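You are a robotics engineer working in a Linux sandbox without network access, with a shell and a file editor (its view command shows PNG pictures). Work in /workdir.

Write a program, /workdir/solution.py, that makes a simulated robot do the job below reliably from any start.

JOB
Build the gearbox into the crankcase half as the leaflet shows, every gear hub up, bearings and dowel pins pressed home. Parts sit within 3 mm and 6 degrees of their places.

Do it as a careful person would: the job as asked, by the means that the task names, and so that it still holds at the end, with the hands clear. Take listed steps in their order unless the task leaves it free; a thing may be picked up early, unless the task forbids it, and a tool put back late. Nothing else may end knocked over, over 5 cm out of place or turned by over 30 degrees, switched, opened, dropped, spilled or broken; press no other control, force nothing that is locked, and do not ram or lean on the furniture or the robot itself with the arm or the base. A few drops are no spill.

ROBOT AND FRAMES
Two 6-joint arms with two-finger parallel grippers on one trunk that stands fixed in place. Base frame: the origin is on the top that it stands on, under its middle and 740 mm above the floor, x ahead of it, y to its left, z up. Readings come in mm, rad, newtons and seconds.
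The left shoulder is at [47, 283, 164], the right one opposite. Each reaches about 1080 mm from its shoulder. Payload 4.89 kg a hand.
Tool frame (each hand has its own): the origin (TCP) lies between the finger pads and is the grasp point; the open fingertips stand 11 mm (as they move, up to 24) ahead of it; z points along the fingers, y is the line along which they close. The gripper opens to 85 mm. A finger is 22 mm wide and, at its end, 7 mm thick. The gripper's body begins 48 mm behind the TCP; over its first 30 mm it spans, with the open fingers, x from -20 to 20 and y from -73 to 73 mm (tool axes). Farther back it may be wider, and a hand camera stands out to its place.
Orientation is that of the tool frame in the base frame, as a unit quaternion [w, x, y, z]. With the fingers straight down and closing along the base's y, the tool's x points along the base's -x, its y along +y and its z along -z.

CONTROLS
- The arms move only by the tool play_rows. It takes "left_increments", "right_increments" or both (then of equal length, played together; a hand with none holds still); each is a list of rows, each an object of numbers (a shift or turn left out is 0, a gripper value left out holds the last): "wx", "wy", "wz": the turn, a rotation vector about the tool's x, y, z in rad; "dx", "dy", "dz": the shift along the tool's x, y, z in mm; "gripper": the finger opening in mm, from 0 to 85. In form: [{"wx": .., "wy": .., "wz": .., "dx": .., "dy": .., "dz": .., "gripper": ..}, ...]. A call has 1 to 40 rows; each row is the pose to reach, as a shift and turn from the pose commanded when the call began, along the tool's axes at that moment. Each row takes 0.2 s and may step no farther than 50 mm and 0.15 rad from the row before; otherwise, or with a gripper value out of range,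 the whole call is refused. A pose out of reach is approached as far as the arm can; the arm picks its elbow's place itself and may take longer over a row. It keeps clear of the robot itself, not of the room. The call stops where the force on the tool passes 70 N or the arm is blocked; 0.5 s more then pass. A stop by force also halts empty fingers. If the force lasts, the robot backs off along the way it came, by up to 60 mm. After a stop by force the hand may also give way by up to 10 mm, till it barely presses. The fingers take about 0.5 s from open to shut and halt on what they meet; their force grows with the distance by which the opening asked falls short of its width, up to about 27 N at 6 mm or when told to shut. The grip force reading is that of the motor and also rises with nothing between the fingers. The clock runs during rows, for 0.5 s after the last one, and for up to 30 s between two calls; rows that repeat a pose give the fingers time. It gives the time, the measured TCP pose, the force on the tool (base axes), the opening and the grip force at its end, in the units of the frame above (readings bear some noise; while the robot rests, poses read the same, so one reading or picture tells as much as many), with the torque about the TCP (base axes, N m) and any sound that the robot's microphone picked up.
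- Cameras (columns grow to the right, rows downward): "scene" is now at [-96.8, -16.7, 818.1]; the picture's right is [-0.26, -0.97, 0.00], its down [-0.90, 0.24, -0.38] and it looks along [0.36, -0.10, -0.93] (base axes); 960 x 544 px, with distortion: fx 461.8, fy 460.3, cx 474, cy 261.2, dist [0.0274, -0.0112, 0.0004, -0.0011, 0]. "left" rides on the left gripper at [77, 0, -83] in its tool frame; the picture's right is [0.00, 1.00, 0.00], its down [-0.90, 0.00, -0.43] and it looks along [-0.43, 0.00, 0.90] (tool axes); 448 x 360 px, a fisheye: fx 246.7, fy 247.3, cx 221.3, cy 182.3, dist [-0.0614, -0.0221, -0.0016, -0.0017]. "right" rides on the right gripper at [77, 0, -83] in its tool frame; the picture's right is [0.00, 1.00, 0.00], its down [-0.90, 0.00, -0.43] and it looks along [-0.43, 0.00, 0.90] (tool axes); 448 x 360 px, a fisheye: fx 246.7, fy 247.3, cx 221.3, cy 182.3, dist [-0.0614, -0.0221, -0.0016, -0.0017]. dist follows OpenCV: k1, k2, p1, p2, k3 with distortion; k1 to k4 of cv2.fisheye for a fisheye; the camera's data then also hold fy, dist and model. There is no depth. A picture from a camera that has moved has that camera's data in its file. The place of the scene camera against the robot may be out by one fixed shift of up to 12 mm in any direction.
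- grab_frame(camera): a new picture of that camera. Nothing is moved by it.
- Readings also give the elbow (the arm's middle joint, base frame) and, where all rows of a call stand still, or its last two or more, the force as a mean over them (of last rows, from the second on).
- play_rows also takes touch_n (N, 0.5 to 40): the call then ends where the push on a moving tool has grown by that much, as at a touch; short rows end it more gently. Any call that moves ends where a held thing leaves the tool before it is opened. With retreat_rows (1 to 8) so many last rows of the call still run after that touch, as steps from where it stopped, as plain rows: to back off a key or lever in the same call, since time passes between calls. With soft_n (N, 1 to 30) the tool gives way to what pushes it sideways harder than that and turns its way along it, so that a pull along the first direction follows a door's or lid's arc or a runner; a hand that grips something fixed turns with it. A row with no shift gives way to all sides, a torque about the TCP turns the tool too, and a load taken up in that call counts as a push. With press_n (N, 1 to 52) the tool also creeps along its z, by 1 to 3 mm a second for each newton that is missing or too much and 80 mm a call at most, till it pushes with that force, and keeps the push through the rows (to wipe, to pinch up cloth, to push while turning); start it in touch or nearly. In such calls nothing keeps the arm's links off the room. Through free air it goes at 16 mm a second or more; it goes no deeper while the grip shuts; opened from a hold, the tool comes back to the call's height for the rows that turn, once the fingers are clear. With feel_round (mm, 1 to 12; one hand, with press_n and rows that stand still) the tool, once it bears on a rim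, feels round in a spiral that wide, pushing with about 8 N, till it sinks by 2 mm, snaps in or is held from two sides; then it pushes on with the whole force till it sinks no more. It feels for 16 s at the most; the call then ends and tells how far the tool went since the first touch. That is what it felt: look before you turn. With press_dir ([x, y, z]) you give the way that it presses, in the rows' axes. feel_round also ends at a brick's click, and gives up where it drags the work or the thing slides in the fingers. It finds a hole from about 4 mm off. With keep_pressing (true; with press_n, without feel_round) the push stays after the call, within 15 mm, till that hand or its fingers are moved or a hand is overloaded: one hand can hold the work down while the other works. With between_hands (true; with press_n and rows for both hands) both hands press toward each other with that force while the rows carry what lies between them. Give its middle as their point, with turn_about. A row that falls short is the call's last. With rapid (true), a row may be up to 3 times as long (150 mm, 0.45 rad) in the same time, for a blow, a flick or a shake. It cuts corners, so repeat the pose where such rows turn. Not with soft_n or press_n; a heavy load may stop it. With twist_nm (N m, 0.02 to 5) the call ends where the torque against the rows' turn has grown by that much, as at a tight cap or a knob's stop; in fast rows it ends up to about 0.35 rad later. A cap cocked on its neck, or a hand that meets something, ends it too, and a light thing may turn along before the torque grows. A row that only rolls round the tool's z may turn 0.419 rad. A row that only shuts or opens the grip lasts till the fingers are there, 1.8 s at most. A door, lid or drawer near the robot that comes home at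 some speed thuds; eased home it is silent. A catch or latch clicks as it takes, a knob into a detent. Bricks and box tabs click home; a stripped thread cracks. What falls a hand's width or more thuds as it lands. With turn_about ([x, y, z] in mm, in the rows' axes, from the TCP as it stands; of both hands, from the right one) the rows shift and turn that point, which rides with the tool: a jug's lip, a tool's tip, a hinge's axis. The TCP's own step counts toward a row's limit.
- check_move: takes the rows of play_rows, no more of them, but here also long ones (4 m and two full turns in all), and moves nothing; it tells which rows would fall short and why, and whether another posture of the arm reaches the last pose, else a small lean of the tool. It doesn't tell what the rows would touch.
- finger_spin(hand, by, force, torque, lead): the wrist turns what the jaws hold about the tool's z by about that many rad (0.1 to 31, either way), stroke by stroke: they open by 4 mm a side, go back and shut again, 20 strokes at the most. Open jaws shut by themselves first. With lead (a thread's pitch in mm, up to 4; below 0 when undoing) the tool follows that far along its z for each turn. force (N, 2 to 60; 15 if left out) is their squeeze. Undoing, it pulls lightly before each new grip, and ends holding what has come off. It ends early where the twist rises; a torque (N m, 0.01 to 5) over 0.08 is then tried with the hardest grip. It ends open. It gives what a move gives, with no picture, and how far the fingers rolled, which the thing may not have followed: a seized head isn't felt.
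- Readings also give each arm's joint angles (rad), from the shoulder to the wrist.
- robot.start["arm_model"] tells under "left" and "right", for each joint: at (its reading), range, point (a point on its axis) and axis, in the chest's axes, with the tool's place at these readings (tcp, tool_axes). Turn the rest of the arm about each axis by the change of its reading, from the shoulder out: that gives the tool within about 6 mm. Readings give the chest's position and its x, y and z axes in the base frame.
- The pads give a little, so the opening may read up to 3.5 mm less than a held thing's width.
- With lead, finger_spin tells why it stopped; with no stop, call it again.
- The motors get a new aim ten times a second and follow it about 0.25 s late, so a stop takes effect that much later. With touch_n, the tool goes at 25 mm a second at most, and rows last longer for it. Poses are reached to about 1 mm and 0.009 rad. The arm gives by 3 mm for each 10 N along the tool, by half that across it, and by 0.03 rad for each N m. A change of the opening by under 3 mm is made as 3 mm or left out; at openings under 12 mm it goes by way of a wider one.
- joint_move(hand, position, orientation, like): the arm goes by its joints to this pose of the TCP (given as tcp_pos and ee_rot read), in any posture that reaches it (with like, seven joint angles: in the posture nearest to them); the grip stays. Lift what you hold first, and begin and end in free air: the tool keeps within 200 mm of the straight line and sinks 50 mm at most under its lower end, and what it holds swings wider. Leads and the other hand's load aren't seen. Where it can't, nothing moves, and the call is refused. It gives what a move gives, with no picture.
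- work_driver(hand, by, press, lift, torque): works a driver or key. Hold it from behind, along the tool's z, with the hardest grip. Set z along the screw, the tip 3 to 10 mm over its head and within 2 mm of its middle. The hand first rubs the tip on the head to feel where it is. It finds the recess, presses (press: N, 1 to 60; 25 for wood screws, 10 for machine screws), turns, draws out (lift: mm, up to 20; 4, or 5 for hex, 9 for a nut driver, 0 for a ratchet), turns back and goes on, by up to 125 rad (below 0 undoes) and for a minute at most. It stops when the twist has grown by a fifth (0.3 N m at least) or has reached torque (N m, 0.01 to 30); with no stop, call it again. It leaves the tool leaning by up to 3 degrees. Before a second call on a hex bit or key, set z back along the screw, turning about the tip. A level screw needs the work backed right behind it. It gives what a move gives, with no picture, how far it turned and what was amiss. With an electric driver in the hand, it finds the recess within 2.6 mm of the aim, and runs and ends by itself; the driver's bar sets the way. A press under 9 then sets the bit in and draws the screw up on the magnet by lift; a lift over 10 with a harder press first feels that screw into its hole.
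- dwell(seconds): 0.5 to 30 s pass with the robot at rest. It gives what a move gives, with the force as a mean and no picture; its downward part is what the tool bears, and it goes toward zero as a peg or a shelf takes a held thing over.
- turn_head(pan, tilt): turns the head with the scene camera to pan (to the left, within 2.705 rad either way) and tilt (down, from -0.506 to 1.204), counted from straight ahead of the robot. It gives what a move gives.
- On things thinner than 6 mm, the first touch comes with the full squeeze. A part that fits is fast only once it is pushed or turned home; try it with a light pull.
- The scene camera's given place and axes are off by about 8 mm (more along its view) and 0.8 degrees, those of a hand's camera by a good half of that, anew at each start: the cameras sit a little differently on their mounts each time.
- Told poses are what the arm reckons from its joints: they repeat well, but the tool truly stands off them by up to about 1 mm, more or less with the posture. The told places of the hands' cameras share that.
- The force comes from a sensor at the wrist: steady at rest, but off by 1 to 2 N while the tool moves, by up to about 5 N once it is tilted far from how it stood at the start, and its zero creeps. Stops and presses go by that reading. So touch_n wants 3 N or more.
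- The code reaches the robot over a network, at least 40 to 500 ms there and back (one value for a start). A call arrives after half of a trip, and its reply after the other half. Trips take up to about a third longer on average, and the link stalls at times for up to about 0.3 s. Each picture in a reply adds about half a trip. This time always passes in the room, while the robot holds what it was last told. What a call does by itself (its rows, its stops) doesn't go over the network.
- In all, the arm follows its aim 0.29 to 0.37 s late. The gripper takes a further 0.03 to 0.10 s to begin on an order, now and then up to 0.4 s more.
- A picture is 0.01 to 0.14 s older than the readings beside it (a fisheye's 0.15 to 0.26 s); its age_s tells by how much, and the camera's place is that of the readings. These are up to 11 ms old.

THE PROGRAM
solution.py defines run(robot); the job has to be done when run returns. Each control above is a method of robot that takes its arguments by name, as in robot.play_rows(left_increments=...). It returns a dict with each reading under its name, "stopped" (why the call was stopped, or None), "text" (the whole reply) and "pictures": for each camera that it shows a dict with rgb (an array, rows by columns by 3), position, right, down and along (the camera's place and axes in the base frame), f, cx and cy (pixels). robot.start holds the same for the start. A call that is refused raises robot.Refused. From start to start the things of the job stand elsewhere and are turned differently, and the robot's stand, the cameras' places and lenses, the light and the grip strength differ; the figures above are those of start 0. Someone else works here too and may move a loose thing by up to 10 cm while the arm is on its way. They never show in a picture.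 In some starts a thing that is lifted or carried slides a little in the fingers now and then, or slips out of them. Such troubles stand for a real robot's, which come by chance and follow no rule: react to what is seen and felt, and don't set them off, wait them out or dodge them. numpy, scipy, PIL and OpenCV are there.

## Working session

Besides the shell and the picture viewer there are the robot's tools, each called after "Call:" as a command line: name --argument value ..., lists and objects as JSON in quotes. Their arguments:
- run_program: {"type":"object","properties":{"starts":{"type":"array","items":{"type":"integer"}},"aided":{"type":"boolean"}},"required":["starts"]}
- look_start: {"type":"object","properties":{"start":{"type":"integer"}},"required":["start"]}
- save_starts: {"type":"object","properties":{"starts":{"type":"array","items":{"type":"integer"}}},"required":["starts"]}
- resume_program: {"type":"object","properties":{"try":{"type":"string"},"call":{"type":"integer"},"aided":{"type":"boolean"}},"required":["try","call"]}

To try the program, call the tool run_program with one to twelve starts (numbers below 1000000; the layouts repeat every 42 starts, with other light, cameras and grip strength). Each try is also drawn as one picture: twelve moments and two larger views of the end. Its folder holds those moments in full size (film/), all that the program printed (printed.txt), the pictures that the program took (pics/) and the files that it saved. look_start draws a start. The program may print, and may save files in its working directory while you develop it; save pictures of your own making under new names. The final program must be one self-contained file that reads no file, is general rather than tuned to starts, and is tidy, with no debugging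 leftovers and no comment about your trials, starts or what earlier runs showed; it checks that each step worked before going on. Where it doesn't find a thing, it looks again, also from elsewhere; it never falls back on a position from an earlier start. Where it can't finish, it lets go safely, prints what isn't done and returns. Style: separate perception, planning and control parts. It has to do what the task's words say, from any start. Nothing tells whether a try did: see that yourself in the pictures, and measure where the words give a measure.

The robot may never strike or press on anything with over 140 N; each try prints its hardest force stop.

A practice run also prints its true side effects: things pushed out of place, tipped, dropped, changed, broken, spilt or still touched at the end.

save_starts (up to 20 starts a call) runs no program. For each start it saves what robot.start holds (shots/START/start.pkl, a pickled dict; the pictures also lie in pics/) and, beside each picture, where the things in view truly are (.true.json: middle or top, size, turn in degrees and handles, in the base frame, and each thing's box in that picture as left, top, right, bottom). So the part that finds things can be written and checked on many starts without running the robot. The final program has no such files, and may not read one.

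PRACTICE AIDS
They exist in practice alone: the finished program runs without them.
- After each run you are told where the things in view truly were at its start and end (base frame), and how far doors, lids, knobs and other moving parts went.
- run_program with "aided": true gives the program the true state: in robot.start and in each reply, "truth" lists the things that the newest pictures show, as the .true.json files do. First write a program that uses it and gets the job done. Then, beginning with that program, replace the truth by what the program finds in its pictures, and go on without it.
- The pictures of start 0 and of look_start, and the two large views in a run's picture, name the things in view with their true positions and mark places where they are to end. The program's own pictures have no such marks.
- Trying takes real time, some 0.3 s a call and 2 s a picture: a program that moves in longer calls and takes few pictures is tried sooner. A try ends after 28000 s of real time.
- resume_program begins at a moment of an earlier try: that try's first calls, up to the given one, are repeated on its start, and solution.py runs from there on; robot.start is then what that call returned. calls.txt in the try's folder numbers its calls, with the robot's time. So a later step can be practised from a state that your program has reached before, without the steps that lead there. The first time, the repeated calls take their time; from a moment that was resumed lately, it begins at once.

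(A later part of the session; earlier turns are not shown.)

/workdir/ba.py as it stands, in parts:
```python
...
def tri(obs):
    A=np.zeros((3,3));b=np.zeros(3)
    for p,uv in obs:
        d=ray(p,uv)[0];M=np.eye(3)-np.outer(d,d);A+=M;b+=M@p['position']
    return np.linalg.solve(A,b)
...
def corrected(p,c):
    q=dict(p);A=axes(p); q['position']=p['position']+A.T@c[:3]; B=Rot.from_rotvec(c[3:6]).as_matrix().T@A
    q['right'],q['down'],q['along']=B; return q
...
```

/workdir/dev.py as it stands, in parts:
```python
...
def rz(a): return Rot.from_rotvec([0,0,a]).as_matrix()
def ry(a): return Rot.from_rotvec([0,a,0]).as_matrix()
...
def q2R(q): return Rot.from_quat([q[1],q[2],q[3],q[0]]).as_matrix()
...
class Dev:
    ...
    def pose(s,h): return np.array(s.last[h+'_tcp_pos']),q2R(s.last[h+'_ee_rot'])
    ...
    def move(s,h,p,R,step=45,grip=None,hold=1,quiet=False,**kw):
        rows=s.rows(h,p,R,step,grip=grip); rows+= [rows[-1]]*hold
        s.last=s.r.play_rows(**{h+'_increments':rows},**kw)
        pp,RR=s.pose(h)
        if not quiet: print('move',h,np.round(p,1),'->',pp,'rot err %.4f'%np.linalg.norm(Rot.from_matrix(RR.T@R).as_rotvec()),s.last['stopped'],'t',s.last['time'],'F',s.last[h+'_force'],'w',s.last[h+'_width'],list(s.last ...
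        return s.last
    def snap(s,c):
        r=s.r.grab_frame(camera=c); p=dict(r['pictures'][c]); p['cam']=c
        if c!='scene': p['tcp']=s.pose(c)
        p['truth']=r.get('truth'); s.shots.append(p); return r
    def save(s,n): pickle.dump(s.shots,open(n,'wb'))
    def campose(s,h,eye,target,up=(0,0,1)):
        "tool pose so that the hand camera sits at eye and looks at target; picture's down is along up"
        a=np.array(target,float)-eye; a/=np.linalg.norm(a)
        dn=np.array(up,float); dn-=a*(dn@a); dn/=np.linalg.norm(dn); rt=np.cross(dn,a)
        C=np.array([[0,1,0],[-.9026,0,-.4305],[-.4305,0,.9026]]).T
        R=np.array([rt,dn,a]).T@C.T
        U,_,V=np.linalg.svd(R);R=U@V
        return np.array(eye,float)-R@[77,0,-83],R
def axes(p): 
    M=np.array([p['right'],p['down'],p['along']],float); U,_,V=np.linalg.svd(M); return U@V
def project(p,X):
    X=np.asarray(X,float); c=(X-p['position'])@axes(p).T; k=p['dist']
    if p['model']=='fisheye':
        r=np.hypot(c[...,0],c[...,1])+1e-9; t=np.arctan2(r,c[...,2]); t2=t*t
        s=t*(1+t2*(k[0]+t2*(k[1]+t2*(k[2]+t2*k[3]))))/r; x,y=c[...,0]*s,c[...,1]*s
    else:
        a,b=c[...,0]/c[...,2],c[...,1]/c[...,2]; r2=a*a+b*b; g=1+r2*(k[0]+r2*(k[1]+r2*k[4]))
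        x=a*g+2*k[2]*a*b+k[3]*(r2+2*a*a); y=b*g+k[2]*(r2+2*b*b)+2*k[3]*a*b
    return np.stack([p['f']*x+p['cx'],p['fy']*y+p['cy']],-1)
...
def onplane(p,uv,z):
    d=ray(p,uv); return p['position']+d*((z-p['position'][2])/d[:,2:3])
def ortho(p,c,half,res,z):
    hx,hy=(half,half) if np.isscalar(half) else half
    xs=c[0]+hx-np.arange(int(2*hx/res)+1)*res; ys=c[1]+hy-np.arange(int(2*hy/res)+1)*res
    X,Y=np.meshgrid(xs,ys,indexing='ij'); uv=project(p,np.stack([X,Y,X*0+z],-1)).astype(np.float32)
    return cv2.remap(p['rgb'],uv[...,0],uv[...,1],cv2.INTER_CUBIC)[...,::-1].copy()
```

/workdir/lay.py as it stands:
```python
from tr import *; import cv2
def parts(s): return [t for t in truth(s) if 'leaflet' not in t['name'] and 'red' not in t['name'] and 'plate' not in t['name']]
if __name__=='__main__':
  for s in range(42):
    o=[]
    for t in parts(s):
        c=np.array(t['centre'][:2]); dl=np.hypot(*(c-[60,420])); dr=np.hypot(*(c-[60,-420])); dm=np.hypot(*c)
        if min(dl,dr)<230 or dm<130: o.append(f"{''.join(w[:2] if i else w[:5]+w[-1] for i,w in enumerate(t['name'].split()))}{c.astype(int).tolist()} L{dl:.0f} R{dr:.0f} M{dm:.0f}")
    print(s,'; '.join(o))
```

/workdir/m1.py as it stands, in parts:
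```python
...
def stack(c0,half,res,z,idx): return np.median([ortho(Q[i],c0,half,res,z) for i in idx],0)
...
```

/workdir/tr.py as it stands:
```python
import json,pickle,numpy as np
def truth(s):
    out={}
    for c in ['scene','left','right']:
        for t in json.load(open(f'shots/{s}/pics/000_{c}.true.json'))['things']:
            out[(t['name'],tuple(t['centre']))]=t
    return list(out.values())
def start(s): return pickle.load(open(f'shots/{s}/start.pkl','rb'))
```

Call:
run_program --starts '[0]'

```text
start 0: the program ran to its end; ended at 56 s after 38 calls; force stops 0; side effects: none; picture: runs/007_start0/film.png
truly, at the start (base frame, mm): smallest black gear middle [245.0, -202.0, 9.0], turned 96.0 degrees; largest silver gear middle [14.0, -277.0, 9.0], turned -99.0 degrees; small black gear middle [327.0, 195.0, 9.0], turned 175.0 degrees; large silver gear middle [122.0, -187.0, 9.0], turned -46.0 degrees; large black gear middle [64.0, 73.0, 9.0], turned 165.0 degrees; small silver gear middle [221.0, -470.0, 9.0], turned 125.0 degrees; largest black gear middle [372.0, 306.0, 9.0], turned -77.0 degrees; smallest silver gear middle [271.0, -326.0, 9.0], turned 36.0 degrees; wide shift fork middle [317.0, 50.0, 8.0], turned -166.0 degrees; narrow shift fork middle [228.0, 144.0, 8.0], turned 90.0 degrees; shift drum middle [125.0, 252.0, 35.0], turned 169.0 degrees; small ball bearing middle [114.0, 191.0, 5.0], turned -64.0 degrees; large ball bearing middle [349.0, -59.0, 6.0], turned 113.0 degrees; dowel pin middle [304.0, 279.0, 5.0], turned 36.0 degrees; dowel pin middle [278.0, 108.0, 5.0], turned 79.0 degrees; gearbox leaflet middle [502.0, -7.0, 133.0], turned -90.0 degrees
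truly, at the end (base frame, mm): smallest black gear middle [245.0, -202.0, 9.0], turned 96.0 degrees; largest silver gear middle [14.0, -277.0, 9.0], turned -99.0 degrees; small black gear middle [327.0, 195.0, 9.0], turned 175.0 degrees; large silver gear middle [122.0, -187.0, 9.0], turned -46.0 degrees; large black gear middle [64.0, 73.0, 9.0], turned 165.0 degrees; small silver gear middle [221.0, -470.0, 9.0], turned 125.0 degrees; largest black gear middle [372.0, 306.0, 9.0], turned -77.0 degrees; smallest silver gear middle [271.0, -326.0, 9.0], turned 36.0 degrees; wide shift fork middle [317.0, 50.0, 8.0], turned -166.0 degrees; narrow shift fork middle [228.0, 144.0, 8.0], turned 90.0 degrees; shift drum middle [125.0, 252.0, 35.0], turned 169.0 degrees; small ball bearing middle [114.0, 191.0, 5.0], turned -64.0 degrees; large ball bearing middle [349.0, -59.0, 6.0], turned 113.0 degrees; dowel pin middle [304.0, 279.0, 5.0], turned 36.0 degrees; dowel pin middle [278.0, 108.0, 5.0], turned 79.0 degrees; red spring middle [343.0, -545.0, 14.0], turned 90.0 degrees
None t 28.3 F [-0.4, 4.3, 2.5] w 85.2 []
move left [285.8 -92.9 492. ] -> [285.3 -92.9 492.3] rot err 0.0084 None t 31.8 F [-0.5, 2.8, 2.8] w 85.2 []
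34.7 [] 1.3463983535766602
1.4787201881408691
37.5 [] 1.820199966430664
1.711118221282959
40.4 [] 1.7041287422180176
1.9027683734893799
45.0 [] 2.554011583328247
2.5940306186676025
47.9 [] 1.4901022911071777
2.840055465698242
51.6 [] 2.325376033782959
1.6494324207305908
[200, -420, 30] right hand would fall short: row 8, 9, 10 (row 8: the arm would meet the robot's body; short by 14.0 mm and 0.0 rad; no clear posture reaches the last pose from here; it does with the tool turned by [0.0, 0.524, 0.0] rad about the base axes) ['stopped', 'text', 'right hand would fall short', 'pictures'] 0.7319118976593018
[260, -420, 30] right hand would fall short: row 9 (row 9: the arm would meet the robot's body; short by 35.0 mm and 0.0 rad; no clear posture reaches the last pose from here; it does with the tool turned by [-0.262, 0.0, 0.0] rad about the base axes) ['stopped', 'text', 'right hand would fall short', 'pictures'] 0.5687954425811768
[300, -420, 30] right hand would fall short: row 8 (row 8: the arm would meet the robot's body; short by 7.0 mm and 0.0 rad; no clear posture reaches the last pose from here; it does with the tool turned by [-0.192, 0.192, 0.0] rad about the base axes) ['stopped', 'text', 'right hand would fall short', 'pictures'] 0.5248236656188965
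[60, 0, 30] right hand would fall short: row 14, 15 (row 14: the arm would meet the robot's body; short by 5.0 mm and 0.0 rad; no clear posture reaches the last pose from here; it does with the tool turned by [-0.524, 0.0, 0.0] rad about the base axes) ['stopped', 'text', 'right hand would fall short', 'pictures'] 0.7922532558441162
[100, 0, 30] right hand would fall short: row 14 (row 14: the arm would meet the robot's body; short by 12.0 mm and 0.0 rad; no clear posture reaches the last pose from here; it does with the tool turned by [-0.192, 0.192, 0.0] rad about the base axes) ['stopped', 'text', 'right hand would fall short', 'pictures'] 0.48298025131225586
[130, 0, 30] every row is in reach ['stopped', 'text', 'every row is in reach', 'pictures'] 0.42724037170410156
[1200, -420, 30] right hand would fall short: row 14, 15, 16, 17, 18, 19 (row 14: joint 3 at its end (1 is at the shoulder); short by 45.0 mm and 0.0 rad; no clear posture reaches the last pose from here) ['stopped', 'text', 'right hand would fall short', 'pictures'] 0.5556726455688477
```

```bash
cd /workdir; python3 -c "
import pickle,cv2,numpy as np
S=pickle.load(open('runs/007_start0/mast.pkl','rb'))
b=lambda s:np.clip(s['rgb'][...,::-1]*1.5,0,255).astype(np.uint8)
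a=[b(s) for s in S[:8]]
top=np.vstack([np.hstack(a[:4]),np.hstack(a[4:])])
a=[cv2.resize(b(s),(597,338),interpolation=cv2.INTER_AREA) for s in S[8:]]
bot=np.vstack([np.hstack(a[:3]),np.hstack(a[3:])])
cv2.imwrite('v/a.png',np.vstack([top[:,:1791],bot]))
"; head -12 runs/007_start0/printed.txt
```

```text
move right [ 450 -400  350] -> [ 449.  -400.3  350.2] rot err 0.0020 None t 1.9 F [0.2, 0.2, 0.0] w 85.2 []
move left [330 244 330] -> [329.8 243.9 329.7] rot err 0.0020 None t 3.9 F [0.5, -0.2, 0.1] w 85.2 []
move left [330 244 330] -> [329.8 243.8 330.2] rot err 0.0028 None t 7.6 F [0.1, 0.0, -0.1] w 85.2 []
move left [ -0.  191.4 268.2] -> [106.4 207.4 287.4] rot err 0.1770 None t 10.0 F [-0.1, 0.7, 1.1] w 85.2 []
move left [ 94.3 157.2 266.7] -> [ 94.1 157.3 267.6] rot err 0.0122 None t 13.1 F [-0.2, 1.9, 2.0] w 85.2 []
move left [ 80.  162.6 516.7] -> [ 80.5 161.3 516.1] rot err 0.0065 None t 16.4 F [-0.3, 4.0, 3.4] w 85.2 []
move left [157.2  94.3 266.7] -> [156.8  94.4 267. ] rot err 0.0032 None t 19.7 F [-0.9, 2.0, 1.6] w 85.2 []
move left [188.2   0.  231.9] -> [187.9  -0.  232. ] rot err 0.0064 None t 22.6 F [-1.0, 2.3, 1.2] w 85.2 []
move left [241.9   0.  533.8] -> [241.3   1.4 533.7] rot err 0.0083 None t 26.1 F [-1.1, 4.0, 2.7] w 85.2 []
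move left [247.    0.  746.9] -> [242.9   1.3 608.3] rot err 0.0853 None t 28.3 F [-0.4, 4.3, 2.5] w 85.2 []
move left [285.8 -92.9 492. ] -> [285.3 -92.9 492.3] rot err 0.0084 None t 31.8 F [-0.5, 2.8, 2.8] w 85.2 []
34.7 [] 1.3463983535766602
```

View /workdir/v/a.png

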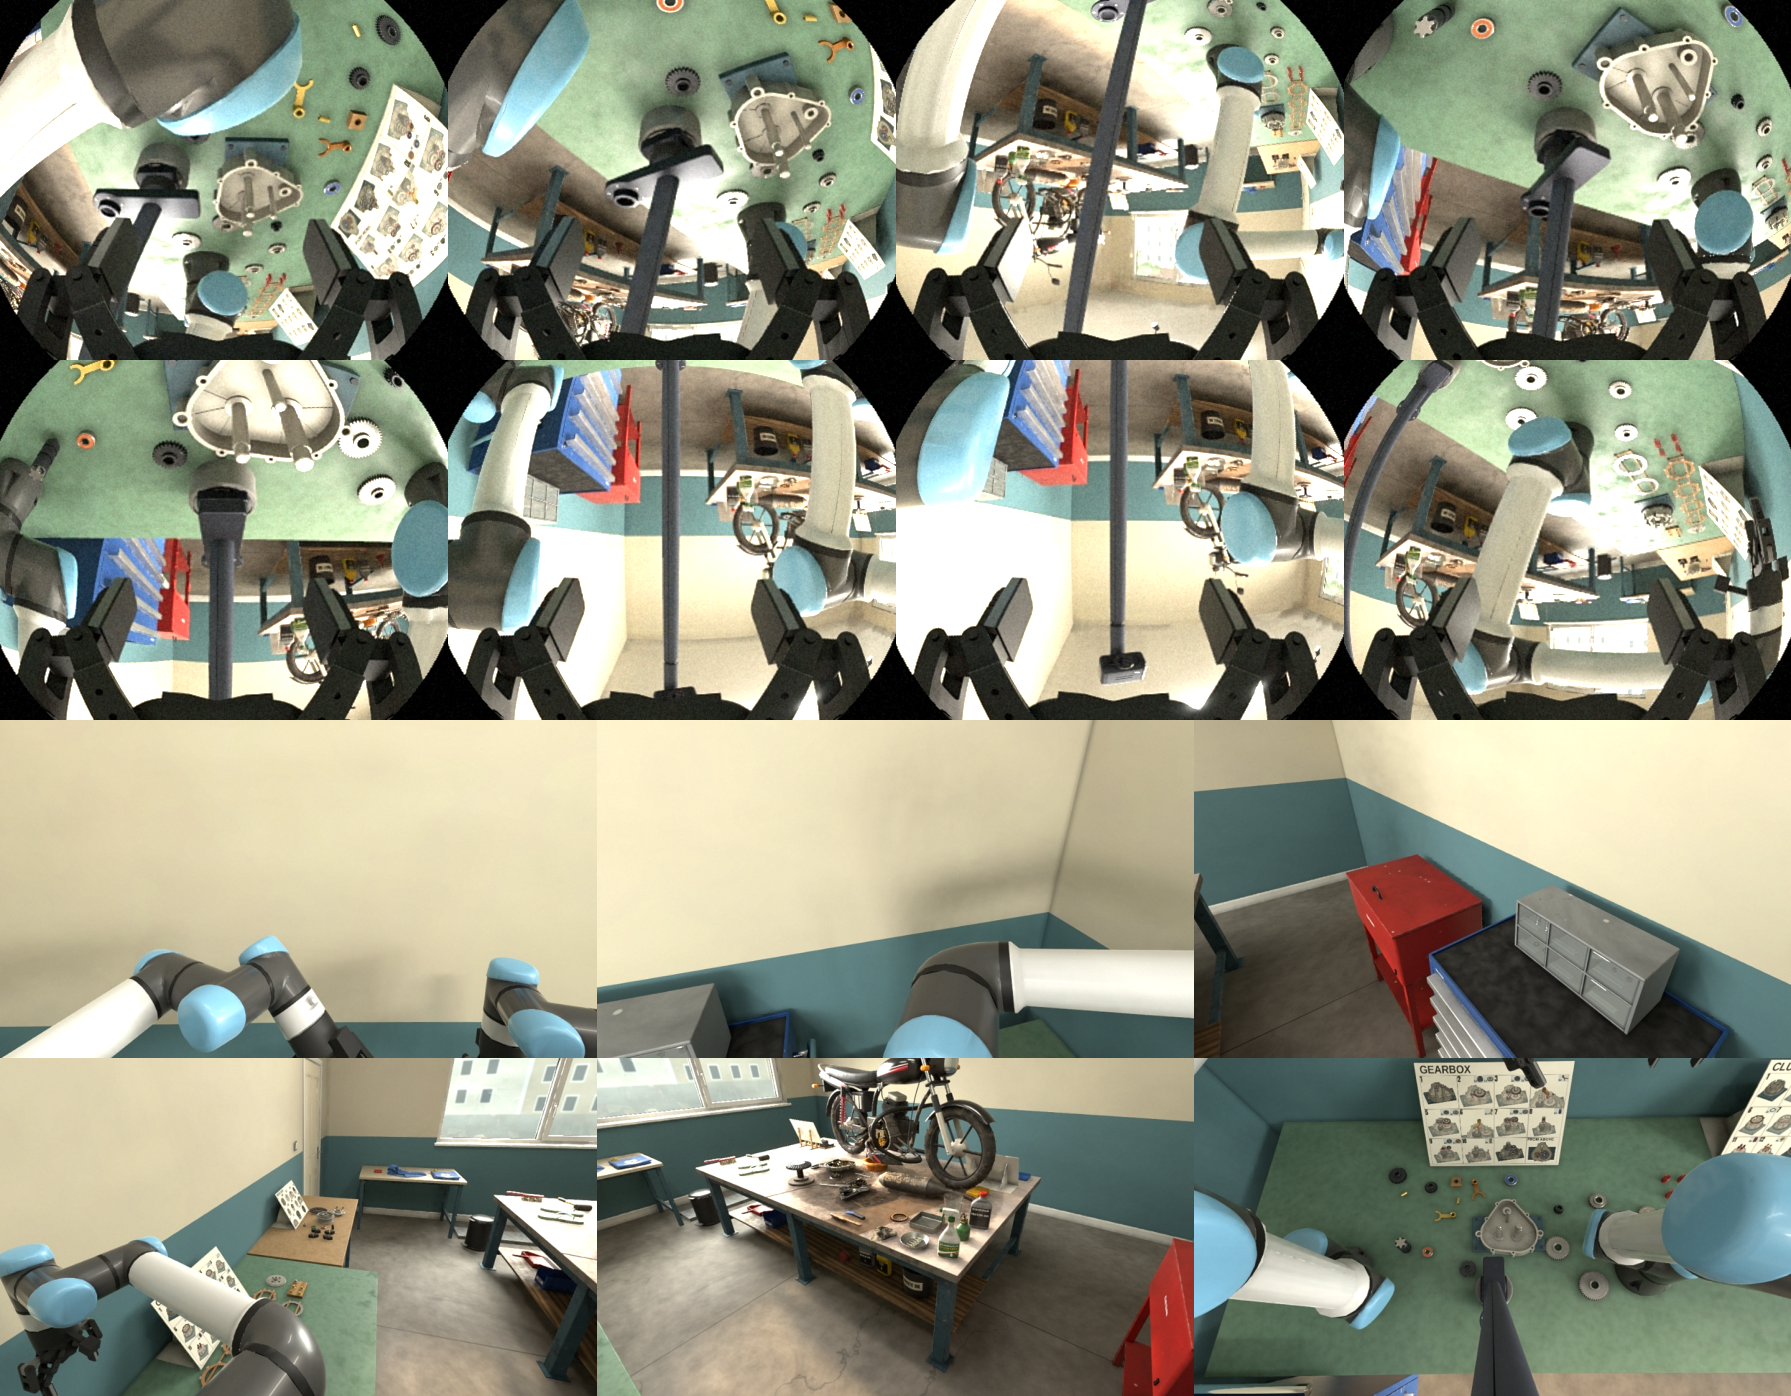

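```bash
cd /workdir; cat > m3.py <<'E'
from ba import corrected,tri
from dev import *
c,X=pickle.load(open('ba.pkl','rb'))
S=pickle.load(open('runs/007_start0/mast.pkl','rb')); Q=[corrected(p,c) for p in S[:8]]+S[8:]
def box(lo,hi):
    E=[]
    for a in range(3):
        o=[i for i in range(3) if i!=a]
        for i in (0,1):
            for j in (0,1):
                P=np.zeros((30,3));P[:,a]=np.linspace(lo[a],hi[a],30);P[:,o[0]]=(lo,hi)[i][o[0]];P[:,o[1]]=(lo,hi)[j][o[1]];E.append(P)
    return E
def ring(c,r): a=np.linspace(0,2*np.pi,40); return [np.c_[c[0]+r*np.cos(a),c[1]+r*np.sin(a),a*0+c[2]]]
def draw(p,E,k=2,crop=None):
    im=cv2.resize(np.clip(p['rgb'][...,::-1]*1.7,0,255).astype(np.uint8),None,fx=k,fy=k,interpolation=cv2.INTER_CUBIC)
    for P in E: cv2.polylines(im,[((project(p,P)+.5)*k-.5).round().astype(np.int32)],False,(0,255,255),1)
    return im
if __name__=='__main__':
    print('plate front',tri([(Q[0],(199,198)),(Q[1],(720-448,160)),(Q[3],(1610-1344,150))]))
    print('plate back',tri([(Q[0],(95,197)),(Q[1],(607-448,185))]))
    print('pole foot',tri([(Q[0],(148,207)),(Q[1],(666-448,178)),(Q[3],(1562-1344,180))]))
    print('head',onplane(Q[6],[(1123-896,668-360)],830))
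    E=ring((0,0,0),50)+ring((0,0,55),50)+box((-125,-30,140),(45,30,155))+box((-60,-15,155),(-25,15,800))
    a=[draw(Q[i],E)[60:600,150:750] for i in (0,1,2,3,4,6)]
    cv2.imwrite('v/a.png',np.vstack([np.hstack(a[:3]),np.hstack(a[3:])]))
E
python3 m3.py | tail -4
```

```text
plate front [ 65.90699956 -29.93141303  74.49978293]
plate back [-109.51916955   15.8383294    94.27675097]
pole foot [-10.59055492  -2.68130273 100.25318603]
head [[-55.57607949  -9.84848178 830.        ]]
```

View /workdir/v/a.png

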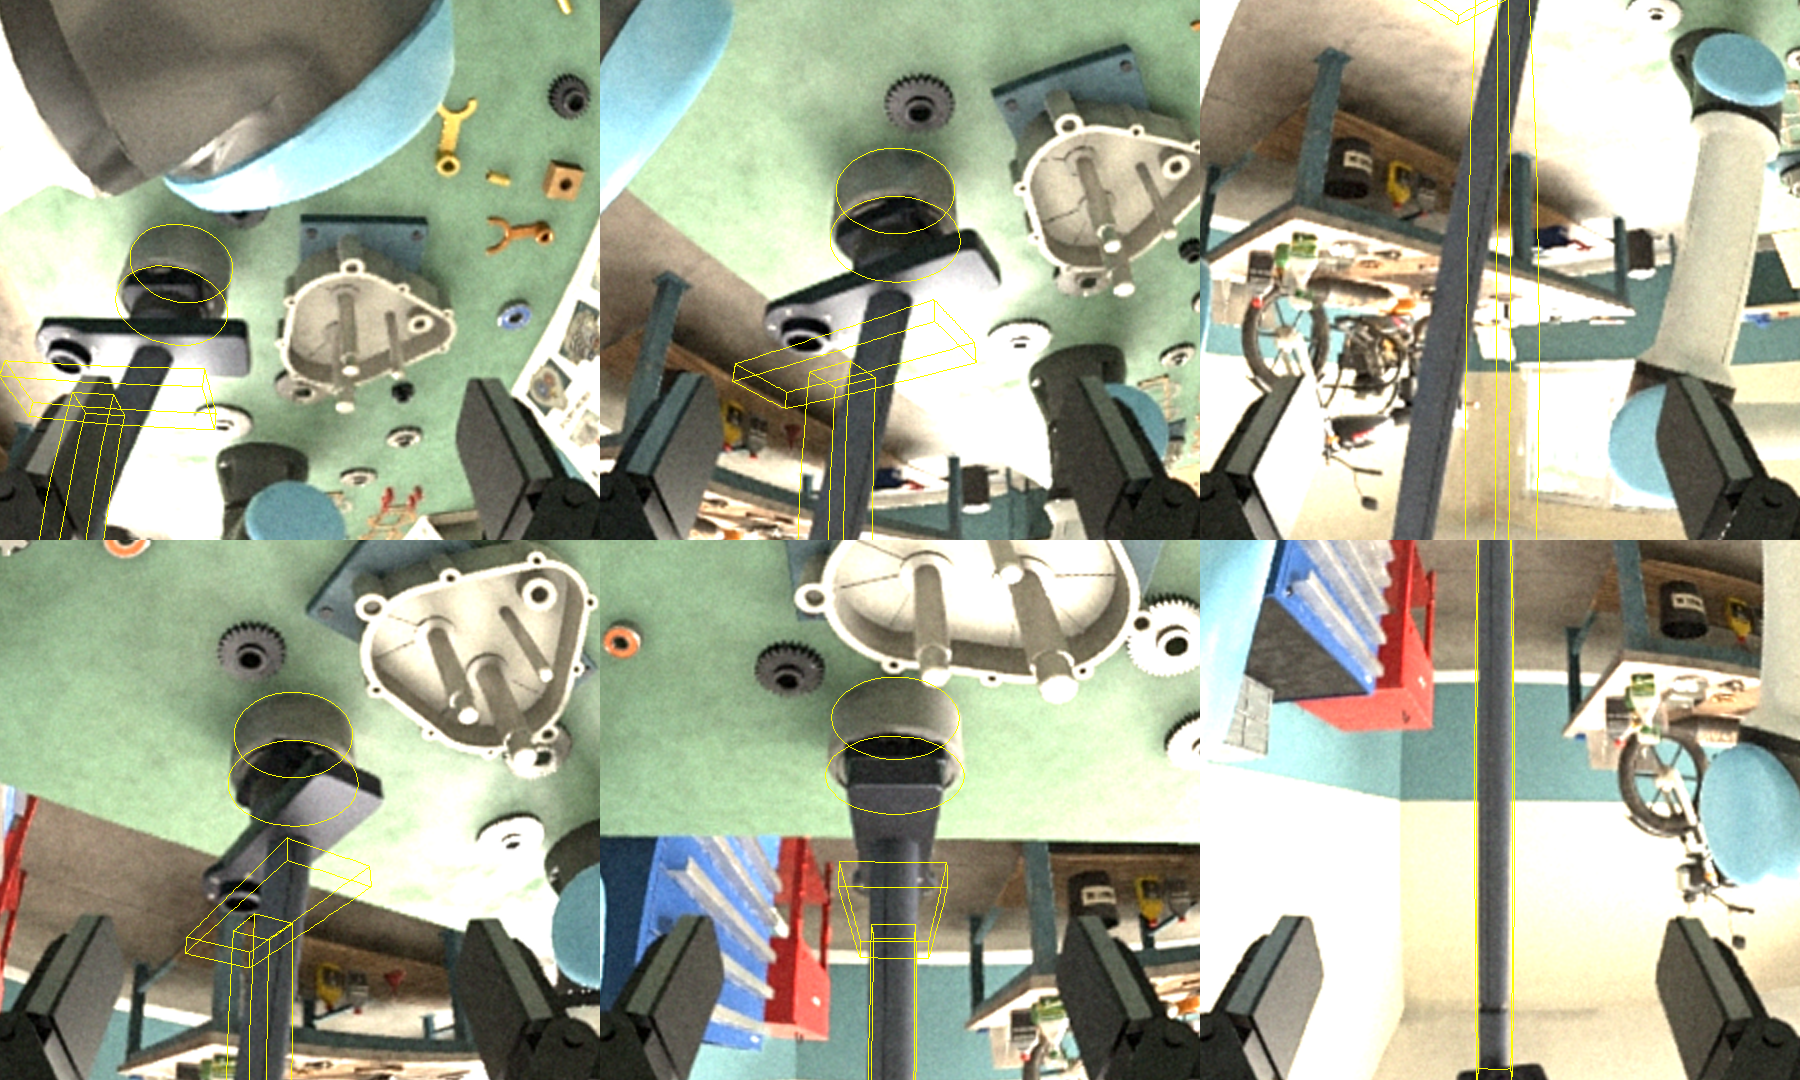

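```bash
cd /workdir
mkdir -p src; cat > kin0.py <<'E'
import numpy as np
DOWN=np.diag([-1.,1,-1]); MIR=np.diag([1.,-1,1]); BASE=np.array([60.,420,164])
LO=np.array([-2.967,-1.658,.035,-1.152,-2.967,-3.054]);HI=np.array([2.967,1.955,2.862,4.765,2.967,3.054])
def rot(axis,a):
    a=np.asarray(a,float);c,s=np.cos(a),np.sin(a);R=np.zeros(a.shape+(3,3));i,j=(axis+1)%3,(axis+2)%3
    R[...,axis,axis]=1;R[...,i,i]=c;R[...,j,j]=c;R[...,i,j]=-s;R[...,j,i]=s;return R
def chain(h,q):
    q=np.asarray(q,float);R1=rot(2,-q[...,0]);er,et=R1[...,0],R1[...,1];z=np.array([0,0,1.])
    d=lambda a:np.sin(a)[...,None]*er+np.cos(a)[...,None]*z
    ph=q[...,1]+q[...,2]-q[...,3];up,fo,a6=d(q[...,1]),d(q[...,1]+q[...,2]),d(ph+np.pi/2)
    E=BASE+425*up-7*et;W1=E+392*fo;W2=W1-127*et;W3=W2+100*a6
    R=R1@rot(1,ph)@rot(0,q[...,4]-np.pi/2)@rot(2,q[...,5])@DOWN
    o=dict(B=BASE+0*E,et=et,up=up,fo=fo,a6=a6,E=E,W1=W1,W2=W2,W3=W3,p=W3+242*R[...,2])
    if h=='right': o={k:v@MIR for k,v in o.items()};R=MIR@R@MIR
    o['R']=R;return o
def ik(h,p,R):
    p=np.asarray(p,float)
    if h=='right':p=p@MIR;R=MIR@R@MIR
    d=p-242*R[...,2]-BASE;r=np.sqrt(d[...,0]**2+d[...,1]**2-134**2);q1=-np.arctan2(d[...,1],d[...,0])-np.arctan2(134,r)
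    q1=(q1+np.pi)%(2*np.pi)-np.pi
    N=rot(2,q1)@R@DOWN;be=-np.arcsin(np.clip(N[...,1,2],-1,1));ph=np.arctan2(N[...,0,2],N[...,2,2]);q7=np.arctan2(N[...,1,0],N[...,1,1])
    a,b=r-100*np.cos(ph),d[...,2]+100*np.sin(ph);q4=np.arccos((a*a+b*b-425**2-392**2)/(2*425*392))
    q2=np.arctan2(a,b)-np.arctan2(392*np.sin(q4),425+392*np.cos(q4))
    return np.stack([q1,q2,q4,q2+q4-ph,be+np.pi/2,q7],-1)
def jq(r,h): return np.array(r[h+'_joint angles'])[[0,1,3,4,5,6]]
E
python3 -c "
from kin0 import *; from tr import *; from dev import q2R
for s in (0,1,5,10):
  d=start(s)
  for h in ('left','right'):
    q=jq(d,h);c=chain(h,q);print((c['p']-d[h+'_tcp_pos']).round(1),(c['E']-d[h+'_elbow']).round(1),(ik(h,d[h+'_tcp_pos'],q2R(d[h+'_ee_rot']))-q).round(3))
"
cat > solution.py <<'E'
import sys; sys.path.insert(0,'/workdir')
from dev import *
import kin0
def run(robot):
    d=Dev(robot); D=np.pi/180
    d.move('left',[330,244,330],DOWN)
    d.move('right',[330,-260,300],DOWN)
    def look(h,eye,t,up):
        p,R=d.campose(h,np.array(eye,float),t,up=up)
        d.move(h,p,R,hold=2); d.snap(h); d.shots[-1]['other']=d.pose('right'); d.shots[-1]['w']=d.last['right_width']
    d.move('left',[330,244,330],rz(-90*D)@DOWN)
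    d.move('right',[330,-150,300],DOWN)
    look('left',[330,100,360],[330,-150,360],(0,0,1))
    d.move('right',[330,-150,300],rz(90*D)@DOWN)
    for g in (85,40,20):
        d.move('right',[330,-150,300],rz(90*D)@DOWN,grip=g,hold=4)
        look('left',[330,100,360],[330,-150,360],(0,0,1))
    d.move('right',[330,-260,300],DOWN,grip=85)
    d.move('left',[330,244,330],rz(-90*D)@DOWN)
    d.move('left',[330,244,330],DOWN)
    d.save('hand.pkl')
    rng=np.random.default_rng(0); out=[]
    def probe(h,p,R):
        rows=d.rows(h,p,R,step=25,rstep=.08)
        if len(rows)>40: rows=d.rows(h,p,R,step=45)
        r=robot.check_move(**{h+'_increments':rows}); out.append(dict(h=h,p0=d.pose(h),p=p,R=R,rows=rows,text=r['text'],q={a:kin0.jq(d.last,a) for a in ('left','right')}))
    for i in range(260):
        k=i%4; yaw=rng.uniform(-2,2); tilt=rng.choice([0,0,rng.uniform(-.6,.6)]); R=rz(yaw)@DOWN@ry(tilt)
        z=rng.uniform(25,200) if i%3==0 else 30
        if k<2: a=rng.uniform(-1,1.6); p=[60+140*np.cos(a),-420+140*np.sin(a),z]; probe('right',p,R)
        elif k==2: probe('right',[rng.uniform(-20,60),rng.uniform(-60,60),z],R)
        else: probe('right',[rng.uniform(40,200),rng.uniform(200,400),z],R)
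    pickle.dump(out,open('probe.pkl','wb'))
E
```

```text
[-0.1 -0.3 -0.3] [-0.4 -0.3 -0.2] [-0.001 -0.    -0.    -0.001 -0.    -0.001]
[-0.7  0.3  0.7] [-0.2  0.2 -0.1] [-0.001  0.002  0.     0.002 -0.    -0.001]
[ 0.1 -0.1  0. ] [-0.5 -0.4 -0.5] [-0. -0.  0.  0. -0. -0.]
[0.1 0.4 0.3] [ 0.  -0.1  0.4] [-0.001 -0.     0.001 -0.    -0.     0.001]
[ 0.  -0.3 -0.1] [-0.  -0.4 -0.1] [-0.    -0.     0.     0.001 -0.    -0.   ]
[-0.2  0.1  0.7] [-0.4 -0.  -0.1] [-0.     0.001  0.     0.    -0.    -0.   ]
[-0.2  0.1  0.6] [-0.  -0.2 -0. ] [-0.     0.     0.001  0.002 -0.    -0.   ]
[-0.5 -0.5  0.1] [-0.1 -0.1  0.5] [ 0.002 -0.001  0.001  0.001  0.     0.002]
```

Call:
run_program --starts '[0]'

```text
start 0: the program ran to its end; ended at 152 s after 279 calls; force stops 0; side effects: none; picture: runs/008_start0/film.png
truly, at the start (base frame, mm): smallest black gear middle [245.0, -202.0, 9.0], turned 96.0 degrees; largest silver gear middle [14.0, -277.0, 9.0], turned -99.0 degrees; small black gear middle [327.0, 195.0, 9.0], turned 175.0 degrees; large silver gear middle [122.0, -187.0, 9.0], turned -46.0 degrees; large black gear middle [64.0, 73.0, 9.0], turned 165.0 degrees; small silver gear middle [221.0, -470.0, 9.0], turned 125.0 degrees; largest black gear middle [372.0, 306.0, 9.0], turned -77.0 degrees; smallest silver gear middle [271.0, -326.0, 9.0], turned 36.0 degrees; wide shift fork middle [317.0, 50.0, 8.0], turned -166.0 degrees; narrow shift fork middle [228.0, 144.0, 8.0], turned 90.0 degrees; shift drum middle [125.0, 252.0, 35.0], turned 169.0 degrees; small ball bearing middle [114.0, 191.0, 5.0], turned -64.0 degrees; large ball bearing middle [349.0, -59.0, 6.0], turned 113.0 degrees; dowel pin middle [304.0, 279.0, 5.0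], turned 36.0 degrees; dowel pin middle [278.0, 108.0, 5.0], turned 79.0 degrees; gearbox leaflet middle [502.0, -7.0, 133.0], turned -90.0 degrees
truly, at the end (base frame, mm): smallest black gear middle [245.0, -202.0, 9.0], turned 96.0 degrees; largest silver gear middle [14.0, -277.0, 9.0], turned -99.0 degrees; small black gear middle [327.0, 195.0, 9.0], turned 175.0 degrees; large silver gear middle [122.0, -187.0, 9.0], turned -46.0 degrees; large black gear middle [64.0, 73.0, 9.0], turned 165.0 degrees; small silver gear middle [221.0, -470.0, 9.0], turned 125.0 degrees; largest black gear middle [372.0, 306.0, 9.0], turned -77.0 degrees; smallest silver gear middle [271.0, -326.0, 9.0], turned 36.0 degrees; wide shift fork middle [317.0, 50.0, 8.0], turned -166.0 degrees; narrow shift fork middle [228.0, 144.0, 8.0], turned 90.0 degrees; shift drum middle [125.0, 252.0, 35.0], turned 169.0 degrees; small ball bearing middle [114.0, 191.0, 5.0], turned -64.0 degrees; large ball bearing middle [349.0, -59.0, 6.0], turned 113.0 degrees; dowel pin middle [304.0, 279.0, 5.0], turned 36.0 degrees; dowel pin middle [278.0, 108.0, 5.0], turned 79.0 degrees; gearbox leaflet middle [502.0, -7.0, 133.0], turned -90.0 degrees
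move left [330 244 330] -> [329.7 244.2 329.5] rot err 0.0020 None t 1.9 F [0.3, -0.4, -0.2] w 85.2 []
move right [ 330 -260  300] -> [ 329.9 -260.   300.3] rot err 0.0020 None t 4.1 F [0.2, -0.2, 0.7] w 85.2 []
move left [330 244 330] -> [330.2 244.  330. ] rot err 0.0028 None t 7.7 F [-0.2, 0.5, 0.1] w 85.2 []
move right [ 330 -150  300] -> [ 329.6 -150.   299.7] rot err 0.0020 None t 9.7 F [0.0, -0.7, 0.5] w 85.2 []
move left [330.   -8.1 393.8] -> [328.8  -9.  394.1] rot err 0.0035 None t 12.9 F [1.0, 3.9, 3.9] w 85.2 []
move right [ 330 -150  300] -> [ 330.5 -149.7  300. ] rot err 0.0020 None t 17.2 F [-0.1, 0.3, 0.6] w 85.2 []
move right [ 330 -150  300] -> [ 330.5 -149.8  300. ] rot err 0.0020 None t 19.2 F [-0.1, -0.1, 0.9] w 85.2 []
move left [330.   -8.1 393.8] -> [330.2  -7.9 393.9] rot err 0.0035 None t 21.0 F [1.1, 4.0, 3.8] w 85.2 []
move right [ 330 -150  300] -> [ 329.6 -150.3  300. ] rot err 0.0020 None t 23.6 F [0.2, -0.4, 0.9] w 40.4 []
move left [330.   -8.1 393.8] -> [330.2  -7.9 393.8] rot err 0.0084 None t 25.2 F [0.9, 4.1, 4.1] w 85.2 []
move right [ 330 -150  300] -> [ 329.6 -150.3  300. ] rot err 0.0020 None t 27.9 F [0.5, -0.3, 1.0] w 19.6 []
move left [330.   -8.1 393.8] -> [330.2  -7.9 393.9] rot err 0.0035 None t 29.5 F [0.8, 3.6, 4.2] w 85.2 []
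move right [ 330 -260  300] -> [ 329.7 -259.8  299.2] rot err 0.0102 None t 33.7 F [-0.4, -0.1, 0.4] w 84.8 []
move left [330 244 330] -> [330.1 243.9 330.6] rot err 0.0053 None t 36.8 F [-0.1, -0.2, 0.0] w 85.2 []
move left [330 244 330] -> [329.9 243.9 329.7] rot err 0.0063 None t 40.5 F [0.1, -0.5, -0.1] w 85.2 []
```

```bash
cd /workdir; cat > m4.py <<'E'
from dev import *
def corrected(p,c):
    q=dict(p);A=axes(p); q['position']=p['position']+A.T@c[:3]; B=Rot.from_rotvec(c[3:6]).as_matrix().T@A
    q['right'],q['down'],q['along']=B; return q
c,X=pickle.load(open('ba.pkl','rb'))
S=pickle.load(open('runs/008_start0/hand.pkl','rb'))
T=[]
for s in S:
    p=corrected(s,c); t,R=s['other']; ax=0 if abs(R[0,0])>.5 else 1
    res=.5; a=np.arange(-110,110,res); z=np.arange(-190,40,res); A,Z=np.meshgrid(a,z)
    P=t+A[...,None]*R[:,ax]+Z[...,None]*R[:,2]; uv=project(p,P).astype(np.float32)
    im=cv2.remap(p['rgb'],uv[...,0],uv[...,1],cv2.INTER_CUBIC)[...,::-1]; im=(255*(im/255.)**.6).astype(np.uint8).copy()
    for v in range(-100,101,20): cv2.line(im,(int((v+110)/res),0),(int((v+110)/res),8),(0,0,255)); cv2.putText(im,str(v),(int((v+110)/res)-12,20),0,.33,(0,0,255))
    for v in range(-180,41,20): cv2.line(im,(0,int((v+190)/res)),(440,int((v+190)/res)),(0,160,255) if v==0 else (120,120,0)); cv2.putText(im,str(v),(0,int((v+190)/res)),0,.35,(0,0,255))
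    T.append(im)
cv2.imwrite('v/a.png',np.hstack(T))
O=pickle.load(open('runs/008_start0/probe.pkl','rb'))
import re,collections
print(collections.Counter(re.sub(r'[-\d.]+','#',o['text'].split('(')[1].split(';')[0]) if '(' in o['text'] else o['text'] for o in O))
E
python3 m4.py
```

```text
Counter({"row #: the arm would meet the robot's body": 191, 'row #: the arm would meet the other arm': 60, 'every row is in reach': 9})
```

View /workdir/v/a.png

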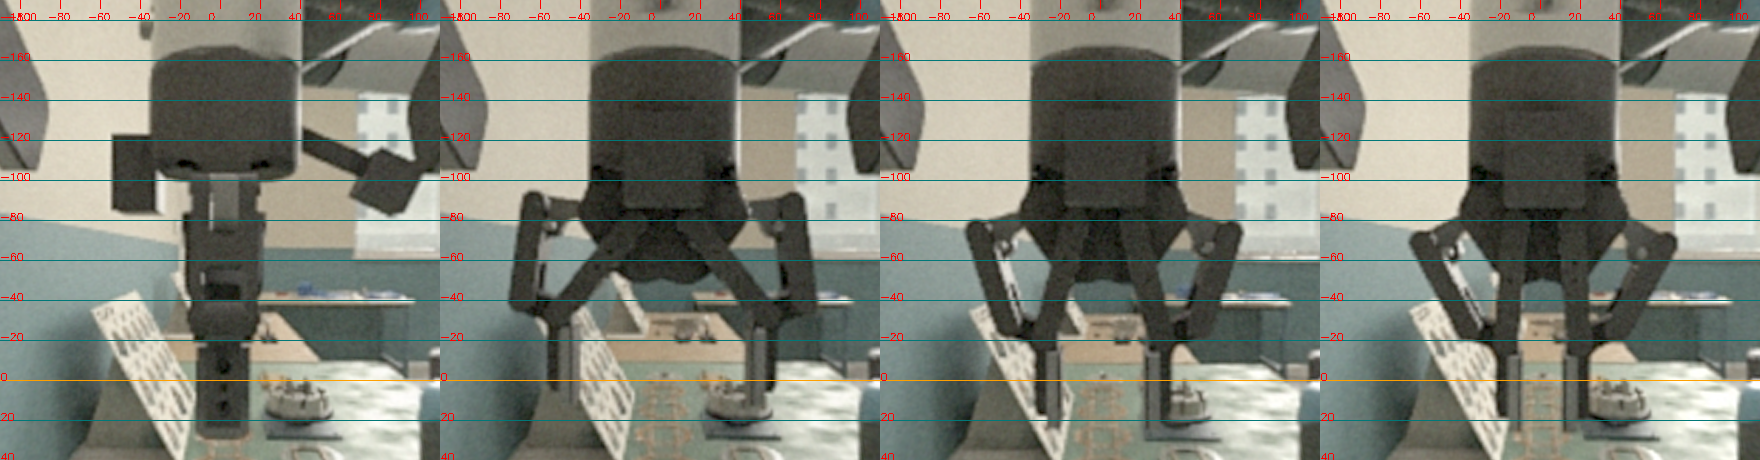

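```bash
cd /workdir
cat > m5.py <<'E'
from dev import *; from kin0 import *
import re
O=pickle.load(open('runs/008_start0/probe.pkl','rb'))
def seg(a,b,c,d):
    t=np.linspace(0,1,40)[:,None]; P=a+t*(b-a); v=d-c; u=np.clip((P-c)@v/(v@v+1e-9),0,1); return np.linalg.norm(P-c-u[:,None]*v,axis=1).min()
def caps(h,q):
    c=chain(h,q);B,et,E,W1,W2,W3,p,R=[c[k] for k in 'B et E W1 W2 W3 p R'.split()];z=np.array([0,0,1.]);T=lambda *v:p+R@v
    S=B-138*et;A=R[:,2]
    return dict(base=(B-160*z,B+20*z,60),sh=(B-38*et,B-158*et,60),up=(S,S+400*c['up'],50),elb=(E-20*et,E-140*et,55),fo=(E+10*c['fo'],E+390*c['fo'],38),w1=(W1+20*et,W1-120*et,40),w2=(W2-10*c['a6'],W2+110*c['a6'],40),w3=(W3-20*A,W3+100*A,40),
      body=(T(0,0,-140),T(0,0,-100),38),cam=(T(85,0,-98),T(85,0,-98),18),box=(T(-40,0,-100),T(-40,0,-105),22),lk=(T(0,-60,-80),T(0,60,-80),18),lk2=(T(0,-60,-40),T(0,60,-40),16),tip=(T(0,-48,0),T(0,48,0),11))
A=np.array
mast=dict(foot=(A([0,0,0.]),A([0,0,10.]),50),plate=(A([-90,0,90.]),A([42,0,90.]),25),pole=(A([-10,0,100.]),A([-100,0,800.]),17))
res=[]
for o in O:
    m=re.search(r'\(row (\d+): (.*?); short by ([\d.]+) mm and ([\d.]+) rad',o['text'])
    if not m: continue
    k=int(m[1]);s=float(m[3]);n=len(o['rows']);p0,R0=o['p0'];L=np.linalg.norm(A(o['p'])-p0);f=k/n-s/L
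    p=p0+f*(A(o['p'])-p0);R=R0@Rot.from_rotvec(f*Rot.from_matrix(R0.T@o['R']).as_rotvec()).as_matrix()
    q=ik('right',p,R);C=caps('right',q);D=caps('left',o['q']['left']);d=[]
    for a in list(C)[4:]:
        for b in ('base','sh','up'):
            if a=='fo' and b=='up': continue
            d.append((seg(*C[a][:2],*C[b][:2])-C[a][2]-C[b][2],a,b))
    for a in list(C)[8:]: d.append((seg(*C[a][:2],*C['fo'][:2])-C[a][2]-38,a,'fo'))
    for a in C:
        for b in mast: d.append((seg(*C[a][:2],*mast[b][:2])-C[a][2]-mast[b][2],a,b))
        for b in D: d.append((seg(*C[a][:2],*D[b][:2])-C[a][2]-D[b][2],a,'o'+b))
    d.sort();res.append((d[0][1:],round(d[0][0]),round(s),round(q[2],2),d[1][1:],round(d[1][0])))
import collections
G=collections.defaultdict(list)
for r in res:G[r[0]].append(r)
for k,v in G.items():
    x=[r[1] for r in v];print(k,len(v),np.percentile(x,[0,25,50,75,100]).round(), 'q4',min(r[3] for r in v),max(r[3] for r in v), collections.Counter(r[4] for r in v).most_common(2))
E
python3 m5.py
```

```text
('cam', 'sh') 56 [12. 19. 20. 21. 28.] q4 2.55 2.66 [(('cam', 'up'), 41), (('lk2', 'sh'), 15)]
('lk2', 'sh') 52 [ 7. 22. 25. 27. 29.] q4 2.5 2.66 [(('tip', 'sh'), 23), (('lk', 'sh'), 18)]
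('tip', 'plate') 12 [-26. -24. -14.  -2.   7.] q4 2.26 2.5 [(('lk2', 'plate'), 9), (('lk2', 'pole'), 3)]
('lk', 'osh') 17 [ 3.  9. 15. 18. 26.] q4 1.43 1.89 [(('lk2', 'osh'), 11), (('lk', 'oup'), 3)]
('tip', 'pole') 1 [10. 10. 10. 10. 10.] q4 2.31 2.31 [(('tip', 'plate'), 1)]
('cam', 'osh') 21 [ 1.  5. 11. 19. 25.] q4 1.47 2.01 [(('cam', 'oup'), 15), (('lk', 'osh'), 3)]
('cam', 'pole') 13 [-13.  -6.   0.   2.   4.] q4 2.15 2.5 [(('tip', 'plate'), 7), (('body', 'pole'), 2)]
('tip', 'sh') 15 [12. 24. 26. 28. 32.] q4 2.34 2.51 [(('lk2', 'sh'), 8), (('tip', 'up'), 7)]
('tip', 'osh') 4 [11. 13. 14. 16. 20.] q4 1.49 1.69 [(('lk2', 'osh'), 3), (('tip', 'oup'), 1)]
('lk', 'pole') 2 [1. 1. 1. 1. 1.] q4 2.2 2.32 [(('lk2', 'pole'), 2)]
('lk2', 'plate') 26 [-27. -22. -16. -10.  19.] q4 2.16 2.58 [(('tip', 'plate'), 19), (('lk', 'pole'), 2)]
('elb', 'pole') 5 [36. 40. 41. 43. 44.] q4 2.33 2.39 [(('up', 'pole'), 4), (('tip', 'sh'), 1)]
('lk', 'sh') 1 [28. 28. 28. 28. 28.] q4 2.7 2.7 [(('cam', 'sh'), 1)]
('w1', 'olk2') 2 [29. 30. 31. 32. 33.] q4 1.45 1.47 [(('w3', 'ocam'), 1), (('w1', 'otip'), 1)]
('w1', 'otip') 3 [26. 28. 30. 30. 30.] q4 1.42 1.45 [(('w1', 'olk2'), 2), (('lk', 'osh'), 1)]
('w2', 'ow3') 1 [3. 3. 3. 3. 3.] q4 1.45 1.45 [(('w2', 'obody'), 1)]
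('lk2', 'pole') 4 [3. 4. 4. 5. 5.] q4 2.26 2.38 [(('lk', 'pole'), 4)]
('box', 'osh') 2 [ 5.  8. 10. 13. 16.] q4 1.9 1.9 [(('lk', 'osh'), 1), (('body', 'osh'), 1)]
('w2', 'pole') 2 [-11.  -9.  -7.  -5.  -3.] q4 2.13 2.2 [(('body', 'plate'), 1), (('w1', 'pole'), 1)]
('lk2', 'osh') 4 [13. 13. 14. 16. 23.] q4 1.67 1.86 [(('lk', 'osh'), 4)]
('w2', 'ocam') 2 [-9. -2.  5. 12. 19.] q4 1.47 1.56 [(('tip', 'osh'), 1), (('w3', 'ocam'), 1)]
('w3', 'ocam') 3 [12. 16. 19. 23. 27.] q4 1.48 1.55 [(('w1', 'olk2'), 2), (('w2', 'ocam'), 1)]
('body', 'pole') 1 [-11. -11. -11. -11. -11.] q4 2.15 2.15 [(('w3', 'pole'), 1)]
('cam', 'plate') 1 [8. 8. 8. 8. 8.] q4 2.5 2.5 [(('tip', 'foot'), 1)]
('cam', 'oup') 1 [23. 23. 23. 23. 23.] q4 1.81 1.81 [(('cam', 'osh'), 1)]
```

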